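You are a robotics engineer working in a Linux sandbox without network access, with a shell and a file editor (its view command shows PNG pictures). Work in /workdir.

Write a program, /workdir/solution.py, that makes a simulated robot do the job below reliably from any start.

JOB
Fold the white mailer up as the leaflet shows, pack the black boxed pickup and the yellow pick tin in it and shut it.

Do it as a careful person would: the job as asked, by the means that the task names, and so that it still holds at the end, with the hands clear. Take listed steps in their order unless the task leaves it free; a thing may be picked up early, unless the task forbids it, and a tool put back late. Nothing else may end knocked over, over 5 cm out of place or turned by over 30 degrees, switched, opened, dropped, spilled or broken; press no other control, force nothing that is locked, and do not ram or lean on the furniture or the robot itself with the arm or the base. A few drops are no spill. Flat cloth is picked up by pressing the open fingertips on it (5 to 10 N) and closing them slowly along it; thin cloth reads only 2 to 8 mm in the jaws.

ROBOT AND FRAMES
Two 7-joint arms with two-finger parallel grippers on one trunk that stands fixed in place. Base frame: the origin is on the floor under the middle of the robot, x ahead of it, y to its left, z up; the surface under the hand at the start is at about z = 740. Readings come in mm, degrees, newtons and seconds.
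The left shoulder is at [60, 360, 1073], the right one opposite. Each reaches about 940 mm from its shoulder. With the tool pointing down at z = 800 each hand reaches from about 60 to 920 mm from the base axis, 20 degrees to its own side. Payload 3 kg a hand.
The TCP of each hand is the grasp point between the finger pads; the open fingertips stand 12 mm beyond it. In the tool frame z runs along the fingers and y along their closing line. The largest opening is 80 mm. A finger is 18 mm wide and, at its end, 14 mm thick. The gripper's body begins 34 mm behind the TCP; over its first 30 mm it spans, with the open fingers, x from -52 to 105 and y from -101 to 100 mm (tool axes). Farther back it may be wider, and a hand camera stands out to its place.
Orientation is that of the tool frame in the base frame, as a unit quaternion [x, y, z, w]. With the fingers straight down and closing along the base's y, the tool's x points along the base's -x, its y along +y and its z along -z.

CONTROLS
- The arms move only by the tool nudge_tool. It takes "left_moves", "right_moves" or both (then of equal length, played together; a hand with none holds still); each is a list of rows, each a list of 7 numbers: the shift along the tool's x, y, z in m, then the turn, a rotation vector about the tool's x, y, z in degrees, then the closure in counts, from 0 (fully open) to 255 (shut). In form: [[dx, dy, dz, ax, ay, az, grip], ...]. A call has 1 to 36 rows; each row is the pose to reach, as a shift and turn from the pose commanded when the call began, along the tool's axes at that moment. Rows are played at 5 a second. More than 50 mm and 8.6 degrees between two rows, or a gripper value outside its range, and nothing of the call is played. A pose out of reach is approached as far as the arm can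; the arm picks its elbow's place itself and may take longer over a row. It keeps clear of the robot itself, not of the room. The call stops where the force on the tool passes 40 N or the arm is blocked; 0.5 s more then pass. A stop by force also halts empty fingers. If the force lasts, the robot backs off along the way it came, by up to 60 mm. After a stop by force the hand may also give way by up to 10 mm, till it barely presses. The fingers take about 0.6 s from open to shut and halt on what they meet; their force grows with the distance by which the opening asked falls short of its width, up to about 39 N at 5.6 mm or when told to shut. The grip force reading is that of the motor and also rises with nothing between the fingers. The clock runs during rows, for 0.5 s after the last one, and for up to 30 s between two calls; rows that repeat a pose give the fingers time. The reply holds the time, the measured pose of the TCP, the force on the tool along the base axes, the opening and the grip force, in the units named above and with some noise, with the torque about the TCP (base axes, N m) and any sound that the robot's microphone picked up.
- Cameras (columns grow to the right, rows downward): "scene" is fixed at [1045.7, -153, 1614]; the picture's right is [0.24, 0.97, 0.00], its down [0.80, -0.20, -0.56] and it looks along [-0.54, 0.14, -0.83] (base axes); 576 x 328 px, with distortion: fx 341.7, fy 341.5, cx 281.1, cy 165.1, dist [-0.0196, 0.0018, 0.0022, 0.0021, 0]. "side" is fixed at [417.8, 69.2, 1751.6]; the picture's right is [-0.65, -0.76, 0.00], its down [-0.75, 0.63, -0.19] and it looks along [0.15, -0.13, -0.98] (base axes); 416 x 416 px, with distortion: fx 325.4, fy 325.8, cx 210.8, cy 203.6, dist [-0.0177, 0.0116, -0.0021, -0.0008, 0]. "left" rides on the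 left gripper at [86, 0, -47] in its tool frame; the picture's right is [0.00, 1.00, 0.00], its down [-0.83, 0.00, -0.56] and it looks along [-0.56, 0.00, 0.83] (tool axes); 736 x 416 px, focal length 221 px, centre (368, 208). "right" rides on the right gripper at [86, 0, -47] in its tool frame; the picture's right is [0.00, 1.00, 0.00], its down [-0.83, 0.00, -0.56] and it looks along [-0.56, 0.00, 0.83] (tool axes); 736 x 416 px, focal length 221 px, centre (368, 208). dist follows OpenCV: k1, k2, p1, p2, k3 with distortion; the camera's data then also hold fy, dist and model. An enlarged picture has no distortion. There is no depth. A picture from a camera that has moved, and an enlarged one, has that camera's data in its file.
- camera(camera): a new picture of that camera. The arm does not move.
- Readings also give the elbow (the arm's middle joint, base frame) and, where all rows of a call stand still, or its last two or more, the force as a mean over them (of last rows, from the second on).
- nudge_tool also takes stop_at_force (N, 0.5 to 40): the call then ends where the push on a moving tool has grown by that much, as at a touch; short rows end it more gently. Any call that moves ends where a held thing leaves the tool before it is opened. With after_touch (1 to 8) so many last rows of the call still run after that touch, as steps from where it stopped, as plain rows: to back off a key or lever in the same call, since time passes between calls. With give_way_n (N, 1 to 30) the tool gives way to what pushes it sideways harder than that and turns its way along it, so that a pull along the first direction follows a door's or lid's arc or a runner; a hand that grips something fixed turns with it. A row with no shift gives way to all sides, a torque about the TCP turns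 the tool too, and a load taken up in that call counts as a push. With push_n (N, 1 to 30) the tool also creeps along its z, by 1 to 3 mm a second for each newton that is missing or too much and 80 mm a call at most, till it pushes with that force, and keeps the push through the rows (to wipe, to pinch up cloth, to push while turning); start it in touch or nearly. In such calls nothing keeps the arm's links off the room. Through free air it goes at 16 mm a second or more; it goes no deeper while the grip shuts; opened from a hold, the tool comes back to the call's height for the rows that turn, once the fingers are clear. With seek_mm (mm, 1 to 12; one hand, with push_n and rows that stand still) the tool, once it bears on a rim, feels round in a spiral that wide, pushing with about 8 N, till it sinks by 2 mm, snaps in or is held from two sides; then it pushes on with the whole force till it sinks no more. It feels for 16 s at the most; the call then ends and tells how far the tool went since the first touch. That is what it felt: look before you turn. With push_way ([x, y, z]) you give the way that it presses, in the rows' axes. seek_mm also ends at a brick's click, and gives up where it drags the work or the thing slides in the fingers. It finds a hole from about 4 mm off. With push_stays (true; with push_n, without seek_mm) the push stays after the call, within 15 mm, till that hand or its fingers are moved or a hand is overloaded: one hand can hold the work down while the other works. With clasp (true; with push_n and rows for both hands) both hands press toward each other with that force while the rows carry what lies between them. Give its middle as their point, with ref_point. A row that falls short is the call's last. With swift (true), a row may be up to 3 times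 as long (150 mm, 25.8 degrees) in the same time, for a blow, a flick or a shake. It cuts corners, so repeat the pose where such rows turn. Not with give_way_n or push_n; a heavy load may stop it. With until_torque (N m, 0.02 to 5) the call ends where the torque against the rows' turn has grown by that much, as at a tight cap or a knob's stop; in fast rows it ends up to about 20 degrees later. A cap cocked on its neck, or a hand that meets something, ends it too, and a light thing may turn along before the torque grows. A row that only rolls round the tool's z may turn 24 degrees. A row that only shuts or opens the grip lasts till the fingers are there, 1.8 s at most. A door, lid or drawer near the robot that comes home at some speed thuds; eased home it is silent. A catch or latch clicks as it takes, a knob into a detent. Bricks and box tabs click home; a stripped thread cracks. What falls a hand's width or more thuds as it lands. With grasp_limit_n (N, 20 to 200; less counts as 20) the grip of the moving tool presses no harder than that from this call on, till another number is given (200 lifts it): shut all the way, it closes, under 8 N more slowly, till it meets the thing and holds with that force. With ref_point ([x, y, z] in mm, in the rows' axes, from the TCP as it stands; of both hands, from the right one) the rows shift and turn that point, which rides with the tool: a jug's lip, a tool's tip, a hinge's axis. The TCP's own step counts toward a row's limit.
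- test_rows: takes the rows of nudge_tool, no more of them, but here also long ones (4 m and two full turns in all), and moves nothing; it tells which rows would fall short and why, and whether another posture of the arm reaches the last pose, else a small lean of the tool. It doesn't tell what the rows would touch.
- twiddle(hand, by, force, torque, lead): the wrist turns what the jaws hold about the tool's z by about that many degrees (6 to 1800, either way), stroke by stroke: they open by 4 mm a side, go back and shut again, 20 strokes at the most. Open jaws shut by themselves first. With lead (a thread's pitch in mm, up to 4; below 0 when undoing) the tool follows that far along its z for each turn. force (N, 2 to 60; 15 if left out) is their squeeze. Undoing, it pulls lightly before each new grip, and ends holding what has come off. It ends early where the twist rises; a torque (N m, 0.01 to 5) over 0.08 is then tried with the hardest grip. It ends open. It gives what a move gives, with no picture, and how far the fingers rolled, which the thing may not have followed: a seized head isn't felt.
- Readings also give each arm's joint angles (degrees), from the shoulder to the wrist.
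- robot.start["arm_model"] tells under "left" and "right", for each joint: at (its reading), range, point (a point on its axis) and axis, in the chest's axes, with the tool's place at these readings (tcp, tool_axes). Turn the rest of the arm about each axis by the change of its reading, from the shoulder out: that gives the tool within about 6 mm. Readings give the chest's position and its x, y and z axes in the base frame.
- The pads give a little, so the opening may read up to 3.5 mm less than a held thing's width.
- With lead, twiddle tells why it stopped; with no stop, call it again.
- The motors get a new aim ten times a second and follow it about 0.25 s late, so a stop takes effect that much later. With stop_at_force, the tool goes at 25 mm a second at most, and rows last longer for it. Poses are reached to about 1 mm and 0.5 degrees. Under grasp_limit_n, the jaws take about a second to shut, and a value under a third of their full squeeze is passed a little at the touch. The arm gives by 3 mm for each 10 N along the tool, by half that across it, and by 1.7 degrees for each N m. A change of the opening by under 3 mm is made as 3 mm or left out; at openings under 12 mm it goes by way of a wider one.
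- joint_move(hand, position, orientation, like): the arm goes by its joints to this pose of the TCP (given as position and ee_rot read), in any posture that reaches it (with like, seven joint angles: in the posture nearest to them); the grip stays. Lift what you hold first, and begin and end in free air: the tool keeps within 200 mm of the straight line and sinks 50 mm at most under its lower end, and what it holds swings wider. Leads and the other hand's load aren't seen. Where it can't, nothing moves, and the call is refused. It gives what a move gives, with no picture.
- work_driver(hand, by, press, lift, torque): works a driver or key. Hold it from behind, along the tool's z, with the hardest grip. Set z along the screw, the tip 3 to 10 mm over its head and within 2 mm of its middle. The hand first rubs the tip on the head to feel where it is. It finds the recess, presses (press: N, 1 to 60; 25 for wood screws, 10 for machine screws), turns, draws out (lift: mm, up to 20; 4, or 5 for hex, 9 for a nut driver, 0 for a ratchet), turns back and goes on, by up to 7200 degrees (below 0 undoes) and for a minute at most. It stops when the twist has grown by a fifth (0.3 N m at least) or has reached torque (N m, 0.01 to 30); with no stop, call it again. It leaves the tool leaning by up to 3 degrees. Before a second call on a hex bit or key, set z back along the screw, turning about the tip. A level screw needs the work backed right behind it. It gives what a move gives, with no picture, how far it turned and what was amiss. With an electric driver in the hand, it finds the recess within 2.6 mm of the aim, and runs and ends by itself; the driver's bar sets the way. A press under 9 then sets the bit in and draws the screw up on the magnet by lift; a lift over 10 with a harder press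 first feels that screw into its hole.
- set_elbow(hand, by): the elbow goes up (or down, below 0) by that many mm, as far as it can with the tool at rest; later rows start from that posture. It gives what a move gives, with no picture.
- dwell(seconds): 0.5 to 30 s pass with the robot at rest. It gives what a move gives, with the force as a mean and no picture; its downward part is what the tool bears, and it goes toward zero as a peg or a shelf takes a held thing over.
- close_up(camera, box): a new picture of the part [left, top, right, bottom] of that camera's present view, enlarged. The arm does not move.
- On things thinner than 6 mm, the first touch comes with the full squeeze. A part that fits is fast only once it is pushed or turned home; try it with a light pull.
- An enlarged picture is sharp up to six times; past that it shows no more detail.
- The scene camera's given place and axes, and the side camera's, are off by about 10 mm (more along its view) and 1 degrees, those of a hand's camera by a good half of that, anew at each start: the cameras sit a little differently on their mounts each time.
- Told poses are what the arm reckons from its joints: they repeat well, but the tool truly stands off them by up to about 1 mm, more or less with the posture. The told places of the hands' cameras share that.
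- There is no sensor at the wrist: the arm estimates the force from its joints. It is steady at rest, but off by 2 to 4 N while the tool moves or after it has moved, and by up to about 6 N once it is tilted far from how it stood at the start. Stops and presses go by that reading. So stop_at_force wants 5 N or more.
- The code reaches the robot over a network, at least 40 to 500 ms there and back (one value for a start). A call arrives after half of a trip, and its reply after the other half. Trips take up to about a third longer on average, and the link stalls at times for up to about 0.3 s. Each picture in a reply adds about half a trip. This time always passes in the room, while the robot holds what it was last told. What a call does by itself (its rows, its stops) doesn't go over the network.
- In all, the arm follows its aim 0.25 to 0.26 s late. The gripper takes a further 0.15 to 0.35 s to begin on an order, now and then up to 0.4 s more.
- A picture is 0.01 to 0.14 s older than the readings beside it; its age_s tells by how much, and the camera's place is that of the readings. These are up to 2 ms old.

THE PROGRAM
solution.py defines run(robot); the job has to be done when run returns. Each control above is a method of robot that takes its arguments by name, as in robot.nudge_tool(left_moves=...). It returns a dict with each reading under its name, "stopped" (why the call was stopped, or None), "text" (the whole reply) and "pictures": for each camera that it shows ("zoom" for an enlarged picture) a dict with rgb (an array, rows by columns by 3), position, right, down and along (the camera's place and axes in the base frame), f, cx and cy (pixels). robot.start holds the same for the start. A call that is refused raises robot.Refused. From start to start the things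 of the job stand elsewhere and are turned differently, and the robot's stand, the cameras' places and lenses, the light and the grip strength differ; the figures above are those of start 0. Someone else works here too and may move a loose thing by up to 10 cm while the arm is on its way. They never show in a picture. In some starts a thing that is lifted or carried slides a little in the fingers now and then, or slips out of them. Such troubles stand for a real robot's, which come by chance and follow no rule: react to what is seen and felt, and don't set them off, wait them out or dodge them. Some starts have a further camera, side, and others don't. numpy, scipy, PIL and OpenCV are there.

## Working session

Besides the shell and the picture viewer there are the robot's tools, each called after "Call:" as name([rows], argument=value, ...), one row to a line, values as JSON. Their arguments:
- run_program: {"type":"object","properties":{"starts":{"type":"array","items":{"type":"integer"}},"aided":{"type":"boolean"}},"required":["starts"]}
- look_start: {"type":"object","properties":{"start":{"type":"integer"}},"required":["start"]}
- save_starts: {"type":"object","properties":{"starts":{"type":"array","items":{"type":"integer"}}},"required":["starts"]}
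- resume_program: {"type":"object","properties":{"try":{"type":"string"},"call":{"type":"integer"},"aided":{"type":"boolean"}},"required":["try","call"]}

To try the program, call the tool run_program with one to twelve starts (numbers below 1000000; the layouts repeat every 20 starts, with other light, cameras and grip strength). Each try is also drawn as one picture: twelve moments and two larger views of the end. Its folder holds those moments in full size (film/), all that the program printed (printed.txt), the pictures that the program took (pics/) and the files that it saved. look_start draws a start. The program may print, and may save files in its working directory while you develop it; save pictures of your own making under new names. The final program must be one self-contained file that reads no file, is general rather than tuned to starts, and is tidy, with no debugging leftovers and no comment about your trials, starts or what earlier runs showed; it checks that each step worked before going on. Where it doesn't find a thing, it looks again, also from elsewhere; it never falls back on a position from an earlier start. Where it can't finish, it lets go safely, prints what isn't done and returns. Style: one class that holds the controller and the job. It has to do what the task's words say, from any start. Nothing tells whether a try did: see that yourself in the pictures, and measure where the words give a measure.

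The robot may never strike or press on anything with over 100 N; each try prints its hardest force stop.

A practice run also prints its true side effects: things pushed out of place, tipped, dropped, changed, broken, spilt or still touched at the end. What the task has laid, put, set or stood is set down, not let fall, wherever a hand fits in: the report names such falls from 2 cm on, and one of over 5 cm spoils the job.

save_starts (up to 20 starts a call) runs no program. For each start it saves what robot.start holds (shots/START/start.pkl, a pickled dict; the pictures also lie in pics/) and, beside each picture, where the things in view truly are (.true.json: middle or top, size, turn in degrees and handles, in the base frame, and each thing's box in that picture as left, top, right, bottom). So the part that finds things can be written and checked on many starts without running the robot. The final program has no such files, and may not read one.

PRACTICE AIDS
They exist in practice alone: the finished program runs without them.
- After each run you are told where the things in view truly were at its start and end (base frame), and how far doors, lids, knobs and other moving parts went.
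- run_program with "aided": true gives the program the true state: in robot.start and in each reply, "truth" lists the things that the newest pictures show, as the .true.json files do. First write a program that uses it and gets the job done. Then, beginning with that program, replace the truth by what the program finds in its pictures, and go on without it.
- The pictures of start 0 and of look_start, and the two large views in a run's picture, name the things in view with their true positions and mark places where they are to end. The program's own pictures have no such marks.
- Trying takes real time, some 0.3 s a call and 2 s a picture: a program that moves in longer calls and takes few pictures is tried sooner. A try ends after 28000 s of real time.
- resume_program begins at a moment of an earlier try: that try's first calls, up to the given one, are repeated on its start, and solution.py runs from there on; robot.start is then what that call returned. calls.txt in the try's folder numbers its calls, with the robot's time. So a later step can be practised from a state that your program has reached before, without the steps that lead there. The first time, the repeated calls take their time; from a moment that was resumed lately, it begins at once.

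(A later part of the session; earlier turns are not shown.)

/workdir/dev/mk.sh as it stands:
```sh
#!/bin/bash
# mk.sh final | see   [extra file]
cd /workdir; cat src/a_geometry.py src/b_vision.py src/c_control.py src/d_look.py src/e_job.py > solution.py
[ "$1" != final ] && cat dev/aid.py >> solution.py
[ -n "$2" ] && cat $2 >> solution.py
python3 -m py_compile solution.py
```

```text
truly, parts that move: white mailer left lid wing turns from 90 (shut) to 0 (open) degrees: 0 at the start, 0 to 148.2 on the way, 89 at the end; white mailer tuck flap turns from 90 (shut) to 0 (open) degrees: -0 at the start, -0 to 144.4 on the way, 88.3 at the end; white mailer right inner wall turns from 90 (shut) to 0 (open) degrees: 0 at the start, 0 to 137 on the way, 91.1 at the end; white mailer right wall top turns from 90 (shut) to 0 (open) degrees: 0 at the start, -5.6 to 89.6 on the way, 88.2 at the end; white mailer lid turns from 90 (shut) to 0 (open) degrees: -0 at the start, -1.4 to 91.2 on the way, 91.2 at the end; white mailer right outer wall turns from 90 (shut) to 0 (open) degrees: -0 at the start, -2.1 to 90.6 on the way, 89.5 at the end; white mailer right front ear turns from 90 (shut) to 0 (open) degrees: -0 at the start, -27.2 to 150.4 on the way, 89.5 at the end; white mailer left back ear turns from 90 (shut) to 0 (open) degrees: 0 at the start, -22.5 to 142.7 on the way, 89.5 at the end

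start 59: the program ran to its end; ended at 1561 s after 609 calls; force stops 0; side effects: none; picture: runs/105_start59/film.png
truly, at the start (base frame, mm): white mailer middle [363.0, -113.0, 741.0], turned -58.0 degrees; black boxed pickup middle [371.0, 181.0, 749.0], turned -119.0 degrees; white mailer inside top [366.0, -111.0, 743.0], turned -58.0 degrees; yellow pick tin middle [359.0, -425.0, 748.0], turned -86.0 degrees; white mailer tuck flap middle [570.0, 15.0, 741.0], turned to -0.0 degrees (shut 90.0, open 0.0); white mailer lid middle [503.0, -26.0, 741.0], turned to -0.0 degrees (shut 90.0, open 0.0); white mailer left lid wing middle [452.0, 58.0, 741.0], turned to 0.0 degrees (shut 90.0, open 0.0); white mailer right lid wing middle [556.0, -110.0, 741.0], turned to 0.0 degrees (shut 90.0, open 0.0); white mailer back wall middle [434.0, -69.0, 741.0], turned to -0.0 degrees (shut 90.0, open 0.0); white mailer left back ear middle [375.0, 22.0, 741.0], turned to 0.0 degrees (shut 90.0, open 0.0); white mailer right back ear middle [490.0, -163.0, 741.0], turned to 0.0 degrees (shut 90.0, open 0.0); mailer leaflet middle [763.0, -156.0, 873.0], turned -99.0 degrees; white mailer right inner wall middle [459.0, -269.0, 741.0], turned to 0.0 degrees (shut 90.0, open 0.0); white mailer right wall top middle [442.0, -242.0, 741.0], turned to 0.0 degrees (shut 90.0, open 0.0); white mailer left outer wall middle [300.0, -13.0, 741.0], turned to -0.0 degrees (shut 90.0, open 0.0); white mailer right outer wall middle [425.0, -214.0, 741.0], turned to -0.0 degrees (shut 90.0, open 0.0)
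truly, at the end (base frame, mm): white mailer middle [443.0, -113.0, 741.0], turned -91.0 degrees; black boxed pickup middle [451.0, -82.0, 752.0], turned -1.0 degrees; white mailer inside top [447.0, -113.0, 743.0], turned -91.0 degrees; white mailer left wall top middle [445.0, -27.0, 801.0], turned to 87.4 degrees (shut 90.0, open 0.0); white mailer right wall top middle [441.0, -198.0, 801.0], turned to 87.9 degrees (shut 90.0, open 0.0); white mailer left lid wing middle [445.0, -35.0, 777.0], turned to 89.0 degrees (shut 90.0, open 0.0); white mailer left outer wall middle [445.0, -24.0, 771.0], turned to 89.5 degrees (shut 90.0, open 0.0); white mailer left front ear middle [414.0, -27.0, 770.0], turned to 89.5 degrees (shut 90.0, open 0.0); white mailer right lid wing middle [442.0, -190.0, 777.0], turned to 89.0 degrees (shut 90.0, open 0.0); white mailer left inner wall middle [445.0, -31.0, 772.0], turned to 91.9 degrees (shut 90.0, open 0.0); white mailer right outer wall middle [441.0, -201.0, 771.0], turned to 89.5 degrees (shut 90.0, open 0.0); white mailer right back ear middle [471.0, -198.0, 769.0], turned to 89.5 degrees (shut 90.0, open 0.0); white mailer right inner wall middle [441.0, -194.0, 772.0], turned to 91.4 degrees (shut 90.0, open 0.0); white mailer left back ear middle [474.0, -28.0, 769.0], turned to 89.5 degrees (shut 90.0, open 0.0); white mailer right front ear middle [410.0, -197.0, 770.0], turned to 89.5 degrees (shut 90.0, open 0.0); white mailer lid middle [443.0, -113.0, 798.0], turned to 91.3 degrees (shut 90.0, open 0.0)
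truly, parts that move: white mailer tuck flap turns from 90 (shut) to 0 (open) degrees: -0 at the start, -0 to 135.1 on the way, 88.3 at the end; white mailer lid turns from 90 (shut) to 0 (open) degrees: -0 at the start, -0 to 91.3 on the way, 91.3 at the end; white mailer left lid wing turns from 90 (shut) to 0 (open) degrees: 0 at the start, 0 to 148.3 on the way, 89 at the end; white mailer right lid wing turns from 90 (shut) to 0 (open) degrees: 0 at the start, 0 to 146.7 on the way, 89 at the end; white mailer back wall turns from 90 (shut) to 0 (open) degrees: -0 at the start, -0 to 145.5 on the way, 91.2 at the end; white mailer left back ear turns from 90 (shut) to 0 (open) degrees: 0 at the start, -21.5 to 142.4 on the way, 89.5 at the end; white mailer right back ear turns from 90 (shut) to 0 (open) degrees: 0 at the start, -21.5 to 143.8 on the way, 89.5 at the end; white mailer right inner wall turns from 90 (shut) to 0 (open) degrees: 0 at the start, 0 to 137.5 on the way, 91.4 at the end
```

```bash
cd /workdir; for s in 41 42 43 45 46 47 48 51 55 56 57 59; do echo "== $s"; cat runs/105_start$s/printed.txt | grep -v '^>' | head -8; done; cat dev/lg.sh
```

```text
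== 41
== 42
== 43
== 45
== 46
== 47
== 48
== 51
== 55
== 56
== 57
== 59
#!/bin/sh
# compact log view: dev/lg.sh run [all]; without 'all' the look lines are cut short
python3 - "$@" <<'P'
import sys,re
out=''
for l in open(f'/workdir/runs/{sys.argv[1]}/log.txt'):
    l=l.strip()
    if l.startswith('Interrupted: stopped in row'): continue
    if l[0]=='>' and len(sys.argv)<3:
        l=re.sub(r' ERR \[[^]]*\] \S+',lambda m:m.group(0) if max(abs(float(x)) for x in re.findall(r'-?\d+\.\d*',m.group(0)))>3.3 else '',l); l=re.sub(r' [LR][BF]E:(-?\d+)!','',l)
    if l.startswith('latch') and len(sys.argv)<3: continue
    if l.startswith('items') and 'MISS' not in l and len(sys.argv)<3 and max([abs(float(x)) for x in re.findall(r'-?\d+\.\d*',l)]+[0])<9: continue
    l=l.replace('fold_','').replace('inner wall','IW').replace('tuck flap','TF').replace(' (the readings are from after the stop)','').replace('heard: ','')
    out+=('\n' if l[0]=='#' and len(out.split('\n')[-1])>110 else ' ')+l[:150]
print(out)
P
```

View /workdir/runs/105_start56/film.png

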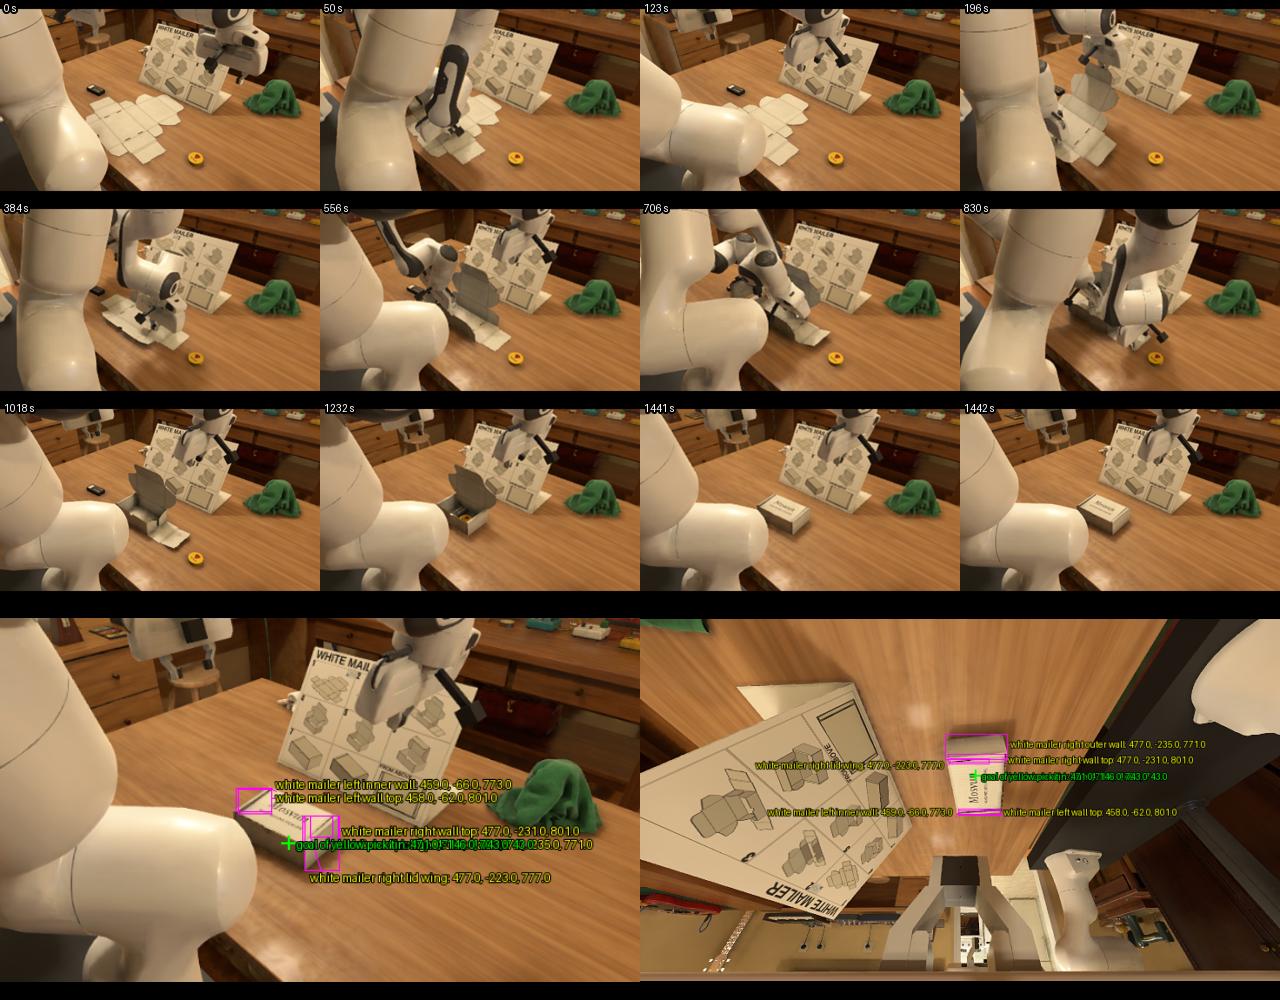

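```bash
cd /workdir && for s in 56 41 45; do echo "== $s"; sh dev/lg.sh 105_start$s; done; grep -h latch runs/105_start*/log.txt | head -40
```

```text
== 56
 >1 383,-115,-100  q0.98 >2 386,-116,-100  q0.98 table 230..658 (card 260..664) None #15 slide [ 334.8 -100. ] >5 338,-101,-90  q1.00
#40 curl TF >6 336,-101,-90 TF=8 q1.00 #58 curl TF >7 333,-101,-90 TF=25 q1.00 #76 crease_front_wall >8 331,-101,-90 FW=26 TF=30 LFE=3 RFE=3 q0.99
#98 back_wall >9 330,-102,-90 FW=18 BW=86 lid=5 TF=22 LFE=-1 LBE=-11 RFE=-0 RBE=-9 q0.92 #129 slide [ 465. -140.] >11 462,-138,-90 BW=80 q0.83
#154 front_wall >12 463,-138,-89 FW=88 lid=2 LFE=-13 RFE=-13 q0.79 #180 curl left IW >14 463,-142,-90 LIW=13 q0.82
#200 curl left IW >15 464,-145,-90 LIW=24 q0.79 #218 curl right IW >16 464,-143,-90 RIW=13 q0.79 #236 curl right IW >17 465,-143,-90 RIW=24 q0.78
#254 ear right back >18 464,-144,-90 BW=77 LIW=11 RBE=85 q0.81 #273 ear right front >19 464,-144,-90 RFE=88 q0.83
#294 ear left back >20 464,-144,-90 LBE=89 RLW=3 RIW=11 q0.81 #314 ear left front >21 464,-143,-90 TF=25 LFE=93 LBE=86 q0.81
#341 roll_wall left click, click >23 463,-142,-90 BW=88 TF=21 LOW=88 LWT=90 LIW=90 RLW=-0 q0.83 LWT:82! LIW:98!
#377 roll_wall right click, click >24 463,-144,-90 ROW=90 RWT=90 RIW=88 q0.77 LWT:82! LIW:98! #419 pack pick tin >27 463,-144,-90 RFE=91 q0.76 LWT:82! LIW:98! inside28 pick tin True
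#450 pack pickup >31 463,-144,-90 LBE=83 q0.78 LWT:82! LIW:98! inside32 pickup True #475 wing left ROUTE right 14 [ 29.7 -53.8  77.3] >33 472,-150,-84 LFE=90 LLW=90 q0.90 LWT:82! LIW:98!
#496 wing right >34 472,-147,-84 RLW=86 q0.91 LWT:81! LIW:98! #517 shut >35 468,-149,-84 BW=91 lid=90 TF=73 q0.98 LWT:81! LIW:98! END 1441 s cpu 37
== 41
 >1 405,90,-87  q1.00 >2 404,95,-86  q1.00 table 281..739 (card 287..681) [array([754.4, 218.2]), array([ 739.7, -201.5])]
#15 slide [415.5   0. ] >5 416,8,-89  q1.00 #40 curl TF >6 414,7,-89 TF=6 q1.00 #58 curl TF >7 407,8,-89 TF=17 q1.00
#76 crease_front_wall STOP 84 row 4 (left hand):  40 N (th >8 402,8,-89 TF=20 q1.00 #101 crease_front_wall >10 401,8,-89 FW=25 TF=32 LFE=3 q0.98
#123 back_wall >11 401,7,-89 FW=17 BW=3 TF=8 LFE=-0 q0.98 #148 back_wall >12 401,7,-89 BW=86 lid=6 TF=14 LBE=-9 RBE=-8 q0.94
#179 slide [465.   0.] >14 463,1,-90 BW=82 q0.90 #204 front_wall >15 465,1,-89 FW=87 TF=17 LFE=-11 RFE=-11 q0.89
#230 curl left IW >17 465,-3,-90 LIW=13 q0.88 #250 curl left IW >18 464,-3,-90 LIW=24 q0.86 #268 curl right IW >19 463,1,-89 RIW=13 q0.87
#286 curl right IW >20 464,3,-90 RIW=25 q0.88 #304 ear right back >21 463,3,-89 BW=77 LIW=11 RBE=85 q0.89 #323 ear right front >22 462,2,-89 RFE=89 q0.88
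#344 ear left back >23 462,3,-89 LBE=84 RIW=11 q0.89 #363 ear left front >24 459,4,-89 LFE=91 q0.87 #390 roll_wall left click, click >26 457,4,-89 FW=90 BW=88 lid=3 TF=13 LBE=81 LOW=87 LWT=90 LIW=90 q0.91
#427 roll_wall right click, click >27 455,2,-89 ROW=90 RWT=90 RIW=88 q0.93 #469 pack pick tin >30 455,2,-89  q0.89 RIW:92! inside31 pick tin True
#500 pack pickup >34 455,2,-89  q0.90 RIW:92! inside35 pickup True #525 wing left >36 452,2,-90 LLW=90 RBE=82 q0.94 RIW:92!
#546 wing right >37 451,6,-90 RFE=92 RLW=88 q0.91 RIW:92! #567 shut >38 447,4,-90 BW=91 lid=90 TF=93 q0.99 LIW:92! RIW:92! END 1515 s cpu 39
== 45
 >1 558,22,-38  q0.99 ERR [-7.3 -1. ] 0.4 >2 565,23,-37  q0.99 items3 pickup err [-5.9 -1.5] 2 pick tin err [9.1 3.5] 0 table 380..790 (card 370..786) None
#15 slide [467.3 -20. ] >5 481,-20,-85  q1.00 #40 slide [467.3 -20. ] >6 469,-20,-89  q1.00 #65 curl TF >7 467,-20,-89 TF=6 q1.00
#83 curl TF >8 462,-21,-89 TF=15 q1.00 #101 curl TF >9 456,-23,-89  q1.00 #120 curl TF >10 452,-22,-89  q1.00 #139 slide [480.3 -20. ] >11 479,-21,-90  q1.00
#164 crease_front_wall >12 478,-20,-90 FW=19 TF=22 q1.00 #186 slide [465. -20.] >13 467,-19,-90  q1.00 #211 back_wall >14 467,-20,-90 BW=87 LBE=-11 RBE=-10 q0.95
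#242 front_wall >16 470,-20,-89 FW=87 LFE=-11 RFE=-11 q0.90 #268 curl left IW >18 470,-23,-89 LIW=12 q0.92 #288 curl left IW >19 469,-24,-89 LIW=21 q0.90
#306 curl right IW >20 468,-19,-89 RIW=12 q0.95 #324 curl right IW >21 467,-17,-89 RIW=21 q0.92 #342 ear right back >22 467,-17,-89 BW=77 TF=25 LIW=11 RBE=85 q0.92
#361 ear right front >23 465,-17,-89 RFE=93 q0.91 #382 ear left back >24 465,-17,-89 LBE=84 RIW=11 q0.94 #402 ear left front >25 464,-16,-88 LFE=90 q0.90
#429 roll_wall left click, click >27 463,-15,-88 BW=88 LOW=89 LWT=90 LIW=90 q0.90 #465 roll_wall right click, click >28 461,-16,-87 FW=90 TF=22 ROW=90 RWT=90 RIW=89 q0.86
#507 pack pick tin >31 461,-17,-87  q0.86 inside32 pick tin True #538 pack pickup >35 461,-16,-87  q0.85 RIW:92! inside36 pickup True
#563 wing left >37 461,-16,-87 LLW=89 RBE=82 q0.89 RIW:92! #584 wing right >38 459,-13,-86 RLW=88 q0.92 LIW:92! RIW:92!
#605 shut >39 455,-15,-86 lid=89 TF=82 q0.93 LIW:92! RIW:92! END 1641 s cpu 38
    latch w9/F1/z22/57 w16/F0/z22/50 w17/F-2/z22/56 w17/F5/z20/59 w16/F14/z18/74 w16/F20/z17/82** w17/F1/z17/82** w22/F3/z17/80** w22/F26/z16/89** w22/F-1/z79/88**
    latch w9/F6/z22/57 w16/F-0/z23/50 w17/F0/z23/55 w17/F6/z20/59 w16/F14/z18/71 w16/F21/z18/81** w17/F1/z18/81** w22/F0/z18/80** w22/F20/z16/89** w22/F1/z80/88**
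    latch w10/F1/z22/53 w16/F-1/z22/45 w17/F-1/z22/53 w17/F5/z19/58 w16/F13/z19/68 w16/F16/z17/81** w17/F-0/z17/81** w22/F0/z18/79** w22/F20/z16/89** w22/F-0/z81/88**
    latch w10/F1/z22/54 w16/F-3/z22/46 w17/F-4/z22/53 w16/F4/z20/58 w16/F11/z18/75 w16/F17/z17/82** w17/F-3/z17/82** w22/F-2/z18/81** w22/F19/z16/89** w22/F-2/z80/88**
    latch w9/F4/z22/55 w16/F2/z22/49 w17/F-2/z22/55 w17/F4/z20/58 w16/F12/z19/69 w16/F16/z17/82** w17/F-1/z18/82** w22/F1/z18/80** w22/F20/z16/89** w22/F-1/z80/88**
    latch w9/F1/z22/54 w16/F1/z22/48 w18/F-0/z22/55 w17/F8/z20/58 w17/F16/z19/67 w16/F20/z17/81** w17/F1/z18/81** w22/F1/z18/79** w22/F25/z16/89** w22/F1/z80/88**
    latch w10/F2/z22/53 w16/F3/z22/48 w18/F0/z22/54 w17/F6/z20/58 w16/F15/z19/67 w16/F19/z17/81** w17/F1/z17/81** w22/F1/z18/79** w22/F22/z16/89** w22/F-0/z79/88**
    latch w10/F0/z23/52 w17/F1/z23/46 w18/F-1/z23/52 w17/F1/z20/57 w17/F12/z19/67 w16/F16/z17/81** w17/F-1/z17/81** w22/F0/z18/79** w22/F21/z16/89** w22/F-2/z80/88**
    latch w11/F0/z22/51 w16/F0/z22/46 w17/F0/z22/53 w16/F6/z19/58 w16/F14/z18/70 w16/F18/z17/81** w16/F0/z17/81** w22/F2/z18/80** w22/F21/z16/89** w22/F3/z80/88**
    latch w10/F1/z22/52 w16/F2/z22/47 w18/F-0/z22/53 w17/F6/z20/58 w16/F14/z18/71 w16/F22/z17/81** w17/F2/z18/81** w22/F1/z18/79** w22/F23/z16/89** w22/F0/z80/88**
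    latch w9/F1/z21/57 w16/F2/z21/51 w18/F-1/z20/56 w17/F8/z20/60 w17/F13/z19/71 w16/F16/z17/81** w17/F-2/z18/81** w22/F-0/z18/80** w22/F20/z16/89** w22/F0/z79/88**
    latch w9/F3/z22/56 w16/F-0/z22/50 w17/F-2/z22/55 w17/F4/z20/58 w17/F13/z18/72 w16/F20/z17/81** w17/F-0/z18/81** w22/F-0/z18/80** w22/F23/z16/89** w22/F-2/z81/88**
    latch w10/F-0/z22/54 w17/F-1/z22/47 w18/F-2/z22/54 w17/F4/z19/58 w17/F11/z19/67 w16/F15/z17/81** w17/F2/z17/81** w22/F-2/z17/80** w22/F18/z16/89** w22/F-0/z80/87**
    latch w10/F1/z22/54 w16/F0/z22/49 w17/F-0/z22/54 w16/F5/z19/58 w16/F16/z18/67 w16/F21/z17/83** w16/F1/z17/83** w21/F0/z17/82** w21/F24/z16/89** w21/F0/z80/88**
    latch w9/F3/z22/56 w16/F-1/z22/50 w17/F-2/z22/56 w17/F6/z19/59 w17/F14/z19/70 w16/F18/z18/81** w17/F0/z18/81** w22/F1/z18/79** w22/F21/z16/89** w22/F-1/z79/88**
    latch w9/F3/z21/56 w16/F-0/z21/50 w17/F-2/z21/55 w17/F6/z20/59 w16/F12/z18/72 w16/F17/z17/81** w17/F-1/z18/81** w22/F-0/z18/80** w22/F21/z16/89** w22/F-2/z79/88**
    latch w10/F1/z22/53 w17/F-1/z22/46 w18/F-1/z22/53 w18/F5/z20/58 w17/F13/z18/67 w16/F18/z17/81** w17/F0/z17/81** w22/F1/z18/79** w22/F21/z16/89** w22/F-1/z80/88**
    latch w15/F5/z22/41 w18/F-0/z22/37 w18/F-1/z22/44 w17/F9/z20/52 w16/F18/z20/56 w16/F20/z19/70 w16/F27/z18/70 w16/F33/z18/70 w17/F3/z19/69 w20/F2/z23/55
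    latch w9/F3/z23/57 w16/F-1/z23/50 w17/F-2/z23/55 w17/F3/z21/58 w17/F9/z19/60 w16/F13/z17/80** w17/F-1/z17/80** w22/F-0/z18/78** w22/F17/z17/83** w22/F-2/z80/82**
    latch w9/F-1/z22/57 w16/F-1/z22/50 w17/F-2/z21/56 w17/F5/z19/59 w17/F14/z18/77 w16/F21/z17/81** w17/F-2/z18/81** w22/F-1/z18/79** w22/F22/z16/89** w22/F-1/z80/88**
    latch w9/F2/z22/56 w17/F2/z22/50 w18/F-0/z22/56 w17/F5/z20/59 w17/F13/z20/63 w17/F16/z18/80** w18/F2/z18/80** w22/F2/z18/79** w22/F21/z17/89** w22/F-0/z80/88**
    latch w9/F-0/z22/56 w17/F0/z22/47 w18/F-3/z22/53 w17/F4/z20/58 w17/F10/z18/73 w16/F20/z17/82** w17/F1/z17/82** w22/F-0/z18/80** w22/F22/z16/90** w22/F-3/z81/88**
    latch w10/F-0/z22/54 w16/F0/z22/47 w18/F-3/z22/54 w17/F4/z21/58 w17/F11/z19/60 w16/F13/z18/73 w16/F20/z17/80** w17/F-1/z18/80** w22/F1/z18/79** w22/F20/z17/89**
    latch w10/F2/z22/54 w16/F-1/z22/49 w18/F-2/z22/54 w17/F7/z20/59 w17/F14/z18/72 w16/F18/z17/82** w17/F-3/z17/82** w22/F-0/z18/81** w22/F23/z17/89** w22/F-1/z80/88**
```

```bash
cd /workdir && cat dev/aid.py && cat dev/cl.py && cat dev/res.py
```

```text
# ======================= practice layer (not part of the final program)
import pickle, time, builtins
np.set_printoptions(precision=1, suppress=True, linewidth=170)
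DRY = False
def print(*a):
    with open('log.txt', 'a') as f: f.write(' '.join(str(x) for x in a) + '\n')
def short(k): return k if k == 'lid' else ''.join(w[0] for w in k.split()).upper()
def brief(A, ref): return ' '.join('%s=%.0f' % (short(k), v) for k, v in A.items() if abs(v - ref.get(k, 0)) > 2.5)
TRUE = {'black boxed pickup': PICKUP, 'yellow pick tin': TIN}
class Dev(MailerPacker):
    op = ''
    def __init__(s, robot):
        s.T = {}; s.A = dict.fromkeys(HINGES, 0.); s.piv = {}; s.fresh = set(); s.n = 0; s.shown = {}; s.calls = 0; s.hinges = ()
        super().__init__(robot); s.take(robot.start)
    def take(s, r):
        for t in r.get('truth') or []:
            k = t['name'].replace('white mailer ', ''); s.T[k] = t; s.fresh.add(k)
            if 'now' in t and k in s.A: s.A[k] = t['now']; s.piv[k] = t['pivot']
    def call(s, control, **kw):
        r = super().call(control, **kw); s.take(r); s.calls += 1
        if not DRY:
            with open('calls.pkl', 'ab') as f: pickle.dump(dict(n=s.calls, op=s.op, control=control, kw=kw, reply={k: v for k, v in r.items() if k != 'pictures'}, state={k: v for k, v in s.__dict__.items() if k in KEEP}), f)
        if r.get('stopped') and 'as much as' not in r['stopped'] and 'left the tool' not in r['stopped']: print('  STOP', s.calls, r['stopped'][11:80].replace('the force on the tool passed its limit at', ''))
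        for l in r['text'].splitlines():
            if 'heard' in l: print('  ' + l[:60])
            if 'out of reach' in l: print('  SHORT', s.calls, l[:260])
        return r
    def side_views(s, *a, **k):
        v = super().side_views(*a, **k)
        if not DRY and s.T: s.call('camera', camera='scene')
        return v
    def lookout(s, *a):
        super().lookout(*a); s.piv = {}; s.fresh = set()
    def truth(s):
        t = s.T['white mailer']; c = vec(*t['centre'][:2], TABLE); yaw = t['yaw']; T = panel_frames(s.A); A = [vec(0, 0)]; B = [c]
        for k, p in s.piv.items():
            par, d, e, _ = PANELS[k]
            if 'wing' not in k and (par == 'base' or par in s.piv): A.append(T[par][0] @ (d * e + vec(0, -83.5 * ('front ear' in k) + 83.5 * ('back ear' in k), CARD / 2)) + T[par][1]); B.append(p)
        if len(A) > 5 and t['tilt'] < 2:
            A = np.array(A) @ [1, 1j, 0]; B = np.array(B) @ [1, 1j, 0]; z = np.vdot(A - A.mean(), B - B.mean()); z /= abs(z); o = B.mean() - z * A.mean()
            c = vec(o.real, o.imag, TABLE); yaw = np.degrees(np.angle(z))
        return c, yaw
    def save(s, kind, views, **more):
        s.n += 1; keep = ('hand', 'position', 'axes', 'f', 'centre', 'tool')
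        V = [{**{k: v[k] for k in keep}, 'png': cv2.imencode('.png', v['rgb'])[1]} for v in views]
        pickle.dump(dict(kind=kind, views=V, state={k: getattr(s, k) for k in KEEP}, true=s.T and (*s.truth(), dict(s.A)), T=s.T, fresh=s.fresh, time=s.reading['time'], **more), open('look%03d.pkl' % s.n, 'wb'))
    def survey(s):
        if not DRY: return super().survey()
        s.overview(275); s.origin, s.yaw = s.truth(); s.side_views(); x = card_points(s.angles, s.origin, s.axes)[:, 0]; import os; s.near, s.far = x.min() + 8, x.max() + float(os.environ.get('FAR', 5)); s.locate_items([], list(ITEM_SIZE))
    def fit(s, views, hinges):
        if DRY: s.angles = {k: np.float64(v) for k, v in s.angles.items()}; s.yaw = np.float64(s.yaw); return True
        s.save('fit', views, hinges=hinges); s.saved = True; return super().fit(views, hinges)
    saved = False
    def adopt(s, views, state, *least):
        if not s.saved: s.save('adopt', views, result=state)
        s.saved = False; ok = super().adopt(views, state, *least); note = ' q%.2f' % outline_support(views, state) + ('' if ok else ' BAD')
        if s.T:
            c, yaw = s.truth(); e = state[:2] - c[:2]
            if np.abs(e).max() > 2.2 or abs(state[2] - yaw) > 1.2: note += ' ERR %s %.1f' % (e, state[2] - yaw)
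            note += ''.join(' %s:%.0f!' % (short(k), s.A[k]) for k in s.A if k in s.fresh and abs(s.A[k] - s.angles[k]) > 4)
        print('  >%d %.0f,%.0f,%.0f' % (s.n, *s.origin[:2], s.yaw), brief(s.angles, s.shown) + note); s.shown = {k: v if abs(v - s.shown.get(k, 0)) > 2.5 else s.shown.get(k, 0) for k, v in s.angles.items()}
        return ok
    def true_item(s, k): t = s.T[k]; return vec(*t['centre'][:2], TABLE), t['yaw']
    def locate_items(s, views, names):
        if DRY: s.items.update({name: s.true_item(k) for k, name in TRUE.items() if name in names}); return
        s.save('items', views, names=names); super().locate_items(views, names); out = []
        for k, name in TRUE.items():
            if name not in names: continue
            if name not in s.items: out.append(name + ' MISSING')
            elif k in s.T: out.append('%s err %s %.0f' % (name, (s.items[name][0] - s.true_item(k)[0])[:2], ((s.items[name][1] - s.T[k]['yaw'] + 90) % 180 - 90) * (name == PICKUP)))
            else: out.append('%s %s' % (name, s.items[name][0][:2]))
        print('  items%d' % s.n, *out)
    def shows_inside(s, view, name):
        if DRY: return True
        s.save('inside', [view]); r = super().shows_inside(view, name); print('  inside%d' % s.n, name, r); return r
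    def measure_table(s, views):
        was = s.near, s.far; s.save('table', views); super().measure_table(views); t = s.T.get('mailer leaflet')
        print('  table %.0f..%.0f (card %.0f..%.0f)' % (s.near, s.far, *was), t and [(vec(*t['centre'][:2]) + turn(UP, t['yaw']) @ vec(k * 210, -96))[:2] for k in (-1, 1)])
    def route(s, hand, joints, opening, away, reversible=False):
        r = super().route(hand, joints, opening, away, reversible)
        if r[0] > 6 and not reversible: print('  ROUTE', hand, '%.0f' % r[0], s.where(hand))
        return r
    def check_rows(s, rows, pressing):
        super().check_rows(rows, pressing)
        if DRY:
            q = {h: s.joints(h) for h in HANDS}; worst = np.array([200., 200, 200, 200])
            for i in range(len(next(iter(rows.values())))):
                for h in rows: q[h] = track(h, q[h], *rows[h][i][:2])
                if i % 3 == 0: worst = np.minimum(worst, [forearm_gap(*[arm_shape(h, q[h]) for h in HANDS]), min(joint_slack(q[h]) for h in rows), min(s.leaflet_gap(*rows[h][i][:2]) for h in rows), min(box_distance(hand_boxes(rows[h][i][2]), (s.item_points() - rows[h][i][0]) @ rows[h][i][1]) for h in rows) + 99 * (s.op in ('pack', 'set_aside'))])
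            if (worst < [25, 3, -12, 3]).any(): print('  TIGHT', s.op, h, 'fore %.0f joint %.0f leaflet %.0f item %.0f' % tuple(worst))
    def latch_wall(s, hand):
        go = s.go; out = []
        def told(h, poses, **k):
            r = go(h, poses, **k); out.append('w%.0f/F%.0f/z%.0f' % (s.reading[h + '_width'], s.lift_force(h), s.where(h)[2]) + ('/%.0f' % s.A[side_wall(hand)[1]] if s.T else '') + '*' * s.clicks)
            if DRY: s.clicks = 2; s.reading[h + "_position"] = s.reading[h + "_position"] + 8 * UP
            return r
        s.go = told
        try: super().latch_wall(hand)
        finally:
            del s.go
            if not DRY: print('    latch', *out[1:11])
KEEP = ('berth', 'origin', 'yaw', 'angles', 'mount', 'near', 'far', 'items', 'tabs', 'packed', 'support')
_make_view = make_view
def make_view(picture, *a): return {} if DRY else {**_make_view(picture, *a), 'rgb': picture['rgb']}
def logged(name):
    def f(s, *a):
        s.op = name; print('#%d' % s.calls, name, *[x for x in a if isinstance(x, str)], *([a[0][:2]] if name in ('slide', 'drag') else [])); return getattr(MailerPacker, name)(s, *a)
    setattr(Dev, name, f)
for name in 'set_aside drag slide curl crease_front_wall fold_back_wall fold_front_wall fold_ear roll_wall pack fold_wing shut'.split(): logged(name)
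def run(robot):
    b = Dev(robot); b.run(); print('END %.0f s cpu %.0f' % (b.reading['time'], time.process_time()))
"python3 dev/cl.py run first last hand [hinge prefixes]: per call readings in the box frame"
import sys,pickle,numpy as np
from scipy.spatial.transform import Rotation
np.set_printoptions(precision=1,suppress=True,linewidth=200)
def calls(run):
    out=[]; f=open(f'/workdir/runs/{run}/calls.pkl','rb')
    while True:
        try: out.append(pickle.load(f))
        except EOFError: return out
def short(k): return k if k=='lid' else ''.join(w[0] for w in k.split()).upper()
if __name__=='__main__':
    run,a,b,hand=sys.argv[1],int(sys.argv[2]),int(sys.argv[3]),sys.argv[4]; names=sys.argv[5:]
    for c in calls(run):
        if not a<=c['n']<=b: continue
        r=c['reply']; s=c['state']
        if hand+'_position' not in r: continue
        Z=Rotation.from_euler('z',s['yaw'],degrees=True).as_matrix(); R=Rotation.from_quat(r[hand+'_ee_rot']).as_matrix()
        p=(np.array(r[hand+'_position'])+R[:,2]*11.6-s['origin'])@Z; F=np.array(r.get(hand+'_force',[0,0,0]))@Z
        T={short(t['name'].replace('white mailer ','')):t for t in r.get('truth') or []}
        print(c['n'],c['control'][:5],''.join(k[0] for k in c['kw'] if 'moves' in k),'p',p,'F',F,'w%.1f g%.1f'%(r[hand+'_width'],r[hand+'_grip_force']),*['%s=%.1f'%(k,T[k]['now']) for k in names if k in T and 'now' in T[k]],'STOP'*bool(r.get('stopped')),*[l for l in r['text'].splitlines() if 'heard' in l])
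"python3 dev/res.py run call < body : builds solution.py that restores the state at that call and runs body(b)"
import sys,pickle,base64,subprocess,textwrap
sys.path.insert(0,'/workdir/dev'); from cl import calls
c=[c for c in calls(sys.argv[1]) if c['n']==int(sys.argv[2])][0]
open('/tmp/extra.py','w').write(f'''
import base64
def run(robot):
    b = Dev(robot); b.__dict__.update(pickle.loads(base64.b64decode({base64.b64encode(pickle.dumps(c['state']))!r}))); b.calls = {c['n']}
    try:
{textwrap.indent(sys.stdin.read(),' '*8)}
    except RuntimeError as e: print('ERROR', e)
    print('END %.0f' % b.reading['time'])
''')
subprocess.run(['sh','/workdir/dev/mk.sh','see','/tmp/extra.py'])
```

```bash
cd /workdir && grep -n "latch" runs/105_start5[56]/log.txt; python3 dev/cl.py 105_start56 352 374 left LOW LWT LIW LBE LFE BW FW; echo; sh dev/lg.sh 105_start55
```

```text
runs/105_start55/log.txt:42:    latch w10/F1/z22/53 w17/F-1/z22/46 w18/F-1/z22/53 w18/F5/z20/58 w17/F13/z18/67 w16/F18/z17/81** w17/F0/z17/81** w22/F1/z18/79** w22/F21/z16/89** w22/F-1/z80/88**
runs/105_start55/log.txt:46:    latch w15/F5/z22/41 w18/F-0/z22/37 w18/F-1/z22/44 w17/F9/z20/52 w16/F18/z20/56 w16/F20/z19/70 w16/F27/z18/70 w16/F33/z18/70 w17/F3/z19/69 w20/F2/z23/55
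runs/105_start56/log.txt:40:    latch w9/F3/z23/57 w16/F-1/z23/50 w17/F-2/z23/55 w17/F3/z21/58 w17/F9/z19/60 w16/F13/z17/80** w17/F-1/z17/80** w22/F-0/z18/78** w22/F17/z17/83** w22/F-2/z80/82**
runs/105_start56/log.txt:44:    latch w9/F-1/z22/57 w16/F-1/z22/50 w17/F-2/z21/56 w17/F5/z19/59 w17/F14/z18/77 w16/F21/z17/81** w17/F-2/z18/81** w22/F-1/z18/79** w22/F22/z16/89** w22/F-1/z80/88**
352 nudge l p [-134.    -3.2  102.3] F [-1.   1.1  0.4] w50.4 g0.0 LOW=58.3 LWT=13.3 LIW=52.6 LBE=85.0 LFE=88.7 BW=86.6 FW=90.4 
353 nudge l p [-88.9  -3.3  52.1] F [0.  0.7 2.3] w79.8 g0.2 LOW=90.4 LWT=11.0 LIW=102.5 LBE=89.9 LFE=89.9 BW=86.0 FW=90.5 
354 nudge l p [-93.7  -3.3  35.4] F [1.1 0.6 1. ] w80.0 g0.2 LOW=86.5 LWT=9.9 LIW=125.3 LBE=89.0 LFE=89.3 BW=86.0 FW=90.5 
355 nudge l p [-83.9  -3.1  24.6] F [ 2.3 -0.2  2.3] w31.9 g1.4 LOW=90.5 LWT=15.8 LIW=138.3 LBE=90.0 LFE=90.1 BW=86.1 FW=89.9 
356 nudge l p [-83.7  -2.9  23.8] F [3.8 0.8 0.6] w20.8 g6.8 LOW=90.5 LWT=27.0 LIW=133.7 LBE=90.0 LFE=90.1 BW=86.1 FW=89.9 
357 nudge l p [-86.9  -1.8  23.3] F [-4.3  1.6  2.9] w9.0 g17.7 LOW=90.5 LWT=56.8 LIW=122.2 LBE=90.0 LFE=90.0 BW=86.3 FW=90.1 
358 nudge l p [-86.9  -3.6  23.2] F [ 3.3 -0.  -1.2] w16.4 g1.0 LOW=90.4 LWT=49.9 LIW=123.5 LBE=90.0 LFE=90.0 BW=86.3 FW=90.3 
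359 nudge l p [-92.9  -4.1  23.1] F [10.1 -0.6 -2.5] w17.0 g4.1 LOW=90.6 LWT=54.9 LIW=123.1 LBE=90.0 LFE=90.0 BW=86.4 FW=90.3 
360 nudge l p [-93.2  -3.3  20.6] F [7.5 0.3 3. ] w16.8 g3.1 LOW=90.5 LWT=58.5 LIW=120.9 LBE=90.0 LFE=89.9 BW=86.4 FW=90.3 
361 nudge l p [-93.1  -3.   19. ] F [ 7.  -1.9  8.9] w16.8 g2.1 LOW=90.4 LWT=60.2 LIW=119.4 LBE=90.0 LFE=89.9 BW=86.4 FW=90.1 
362 nudge l p [-92.9  -3.1  17. ] F [ 6.4 -3.6 12.8] w16.2 g0.6 LOW=89.7 LWT=80.3 LIW=100.0 LBE=89.5 LFE=89.5 BW=86.4 FW=89.8  heard: click, click
363 nudge l p [-93.8  -3.4  17.4] F [10.5 -0.5 -1.4] w16.8 g3.5 LOW=89.7 LWT=80.3 LIW=100.1 LBE=89.5 LFE=89.5 BW=87.6 FW=89.8 
364 nudge l p [-87.8  -3.3  17.9] F [ 0.9  0.4 -0.4] w21.8 g0.0 LOW=89.6 LWT=78.4 LIW=100.8 LBE=89.5 LFE=89.5 BW=88.0 FW=89.8 
365 nudge l p [-85.7  -2.4  16.6] F [-2.3 -2.5 17.2] w21.8 g0.0 LOW=90.4 LWT=82.6 LIW=97.7 LBE=90.1 LFE=90.1 BW=88.0 FW=89.8 
366 nudge l p [-87.6  -2.6  80.4] F [ 0.   0.3 -1.5] w21.8 g0.1 LOW=89.6 LWT=81.6 LIW=97.7 LBE=89.5 LFE=89.5 FW=89.8 
367 nudge l p [-300.5  134.1  108.2] F [ 0.9  0.1 -0.2] w21.8 g0.1 LWT=81.6 LIW=97.7 LFE=89.5 BW=88.0 FW=90.0 
368 nudge r p [-300.3  134.   108.1] F [ 0.8  0.2 -0.3] w21.8 g0.0 LWT=81.6 LIW=97.7 LFE=89.5 BW=88.0 FW=90.0 
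369 nudge r p [-300.3  134.   108.1] F [ 0.9  0.1 -0.6] w21.8 g0.0 LWT=81.6 LFE=89.5 BW=88.0 FW=90.0 
370 nudge r p [-300.   134.2  108.3] F [ 1.1  0.4 -1.1] w21.8 g0.1 LOW=89.6 LWT=81.6 LIW=97.7 LBE=89.5 LFE=89.5 
371 joint  p [-201.8  -34.7  305.9] F [-0.4  1.6 -0.5] w21.8 g0.0 LOW=89.6 LWT=81.6 LFE=89.5 
372 dwell  p [-202.   -34.7  305.9] F [-0.4  1.6 -0.2] w21.8 g0.0 LOW=89.6 LWT=81.6 LFE=89.5 
373 joint  p [-201.9  -34.7  305.9] F [0.7 0.9 0. ] w21.8 g0.3 LOW=89.6 LWT=81.6 LIW=97.7 LBE=89.5 LFE=89.5 
374 dwell  p [-201.9  -34.7  305.9] F [0.4 0.8 0. ] w21.8 g0.2 LOW=89.6 LWT=81.6 LIW=97.7 LBE=89.5 LFE=89.5 

 >1 460,12,-136  q1.00 ERR [2.8 4.1] 0.2 >2 456,9,-136  q0.97 table 281..721 (card 273..689) None #15 slide [398. -20.] >5 404,-15,-93  q1.00
#40 slide [398. -20.] >6 399,-19,-91  q1.00 #65 curl TF >7 394,-20,-91 TF=13 q1.00 #83 curl TF >8 391,-20,-90 TF=22 q1.00
#102 crease_front_wall >9 390,-20,-90 FW=19 q1.00 #124 back_wall >10 391,-20,-90 BW=87 LBE=-11 RBE=-11 q0.86 #155 slide [465. -20.] >12 458,-20,-89 BW=83 q0.82
#180 front_wall >13 460,-21,-88 FW=88 LFE=-12 RFE=-12 q0.83 #206 curl left IW >15 459,-24,-88 LIW=13 q0.84 #227 curl left IW >16 459,-23,-89 LIW=22 q0.84
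#245 curl right IW >17 459,-17,-88 RIW=12 q0.83 #263 curl right IW >18 458,-15,-88 RIW=21 q0.84 #281 ear right back >19 458,-16,-88 BW=78 TF=27 LIW=11 RBE=86 q0.84
#300 ear right front >20 457,-16,-88 RFE=92 q0.86 #321 ear left back >21 457,-16,-88 LBE=83 RIW=11 q0.84 TF:23!
#340 ear left front >22 455,-15,-87 LFE=90 q0.84 TF:23! #367 roll_wall left click, click >24 454,-15,-87 BW=88 TF=24 LOW=89 LWT=90 LIW=90 q0.87
#403 roll_wall right click, click >25 453,-16,-87 ROW=90 RWT=90 RIW=89 q0.85 #456 pack pick tin >28 453,-16,-87 RBE=83 q0.79 inside29 pick tin True
#487 pack pickup >32 453,-17,-87  q0.79 RIW:92! inside33 pickup True #512 wing left >34 453,-16,-87 LLW=86 q0.77
#533 wing right >35 453,-13,-87 RLW=88 q0.91 RIW:92! #554 shut >36 448,-15,-87 lid=91 TF=90 q0.95 RIW:92! END 1499 s cpu 37
```

```bash
cd /workdir && for s in 42 43 46 47 48 51 57 59; do echo "== $s"; grep -E '^#|STOP|SHORT|ROUTE|BAD|MISS|Interrupted|Not done|END' runs/105_start$s/log.txt | sed -e 's/^#[0-9]* //' -e 's/fold_//' -e 's/inner wall/IW/' -e 's/tuck flap/TF/' | cut -c1-100 | tr '\n' ';' ; echo; done
```

```text
== 42
slide [435.6 -40. ];slide [435.6 -40. ];curl TF;curl TF;crease_front_wall;back_wall;slide [465. -40.];front_wall;curl left IW;curl left IW;curl right IW;curl right IW;ear right back;ear right front;ear left back;ear left front;roll_wall left;roll_wall right;pack pick tin;pack pickup;wing left;wing right;shut;END 1465 s cpu 37;
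== 43
slide [313.7 -40. ];  ROUTE left 17 [-190.7    5.3   32.2];curl TF;curl TF;slide [330.7 -20. ];crease_front_wall;back_wall;slide [461.7 -80. ];front_wall;curl left IW;curl left IW;curl left IW;curl right IW;curl right IW;ear right back;ear right front;ear left back;ear left front;roll_wall left;roll_wall right;pack pick tin;pack pickup;wing left;wing right;shut;END 1436 s cpu 39;
== 46
slide [397. -20.];curl TF;curl TF;crease_front_wall;back_wall;slide [465. -20.];front_wall;curl left IW;curl left IW;curl right IW;curl right IW;ear right back;ear right front;ear left back;ear left front;roll_wall left;roll_wall right;pack pick tin;pack pickup;wing left;wing right;shut;END 1421 s cpu 36;
== 47
slide [388.3 -80. ];curl TF;curl TF;crease_front_wall;back_wall;slide [ 465. -100.];front_wall;curl left IW;curl left IW;curl right IW;curl right IW;ear right back;ear right front;ear left back;ear left front;roll_wall left;roll_wall right;pack pick tin;pack pickup;wing left;wing right;shut;END 1419 s cpu 37;
== 48
slide [392.7 -80. ];curl TF;curl TF;crease_front_wall;back_wall;slide [465. -90.];front_wall;curl left IW;curl left IW;curl right IW;curl right IW;ear right back;ear right front;ear left back;ear left front;roll_wall left;roll_wall right;pack pick tin;pack pickup;wing left;wing right;shut;END 1330 s cpu 37;
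== 51
slide [351.9 -50. ];curl TF;curl TF;crease_front_wall;back_wall;slide [465. -60.];front_wall;curl left IW;curl left IW;curl right IW;curl right IW;ear right back;ear right front;ear left back;ear left front;roll_wall left;roll_wall right;pack pick tin;pack pickup;wing left;drag [461.2 -20. ];wing right;shut;END 1366 s cpu 42;
== 57
slide [445.2 -80. ];curl TF;curl TF;crease_front_wall;back_wall;slide [465. -80.];front_wall;curl left IW;curl left IW;curl right IW;curl right IW;ear right back;ear right front;ear left back;ear left front;roll_wall left;roll_wall right;pack pick tin;pack pickup;Interrupted: the pickup is not held well;pack pickup;wing left;wing right;shut;END 1411 s cpu 38;
== 59
slide [ 312.7 -130. ];slide [ 312.7 -130. ];curl TF;curl TF;crease_front_wall;back_wall;slide [ 460.7 -120. ];  SHORT 160 right hand out of reach, approached as far as the arm can: row 8 (row 8: the arm would m;Interrupted: a pose was out of reach;slide [ 460.7 -120. ];  SHORT 182 right hand out of reach, approached as far as the arm can: row 8 (row 8: the arm would m;Interrupted: a pose was out of reach;slide [ 460.7 -120. ];front_wall;curl left IW;curl left IW;curl right IW;curl right IW;ear right back;ear right front;ear left back;ear left front;roll_wall left;roll_wall right;pack pick tin;pack pickup;wing left;wing right;shut;END 1560 s cpu 50;
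```

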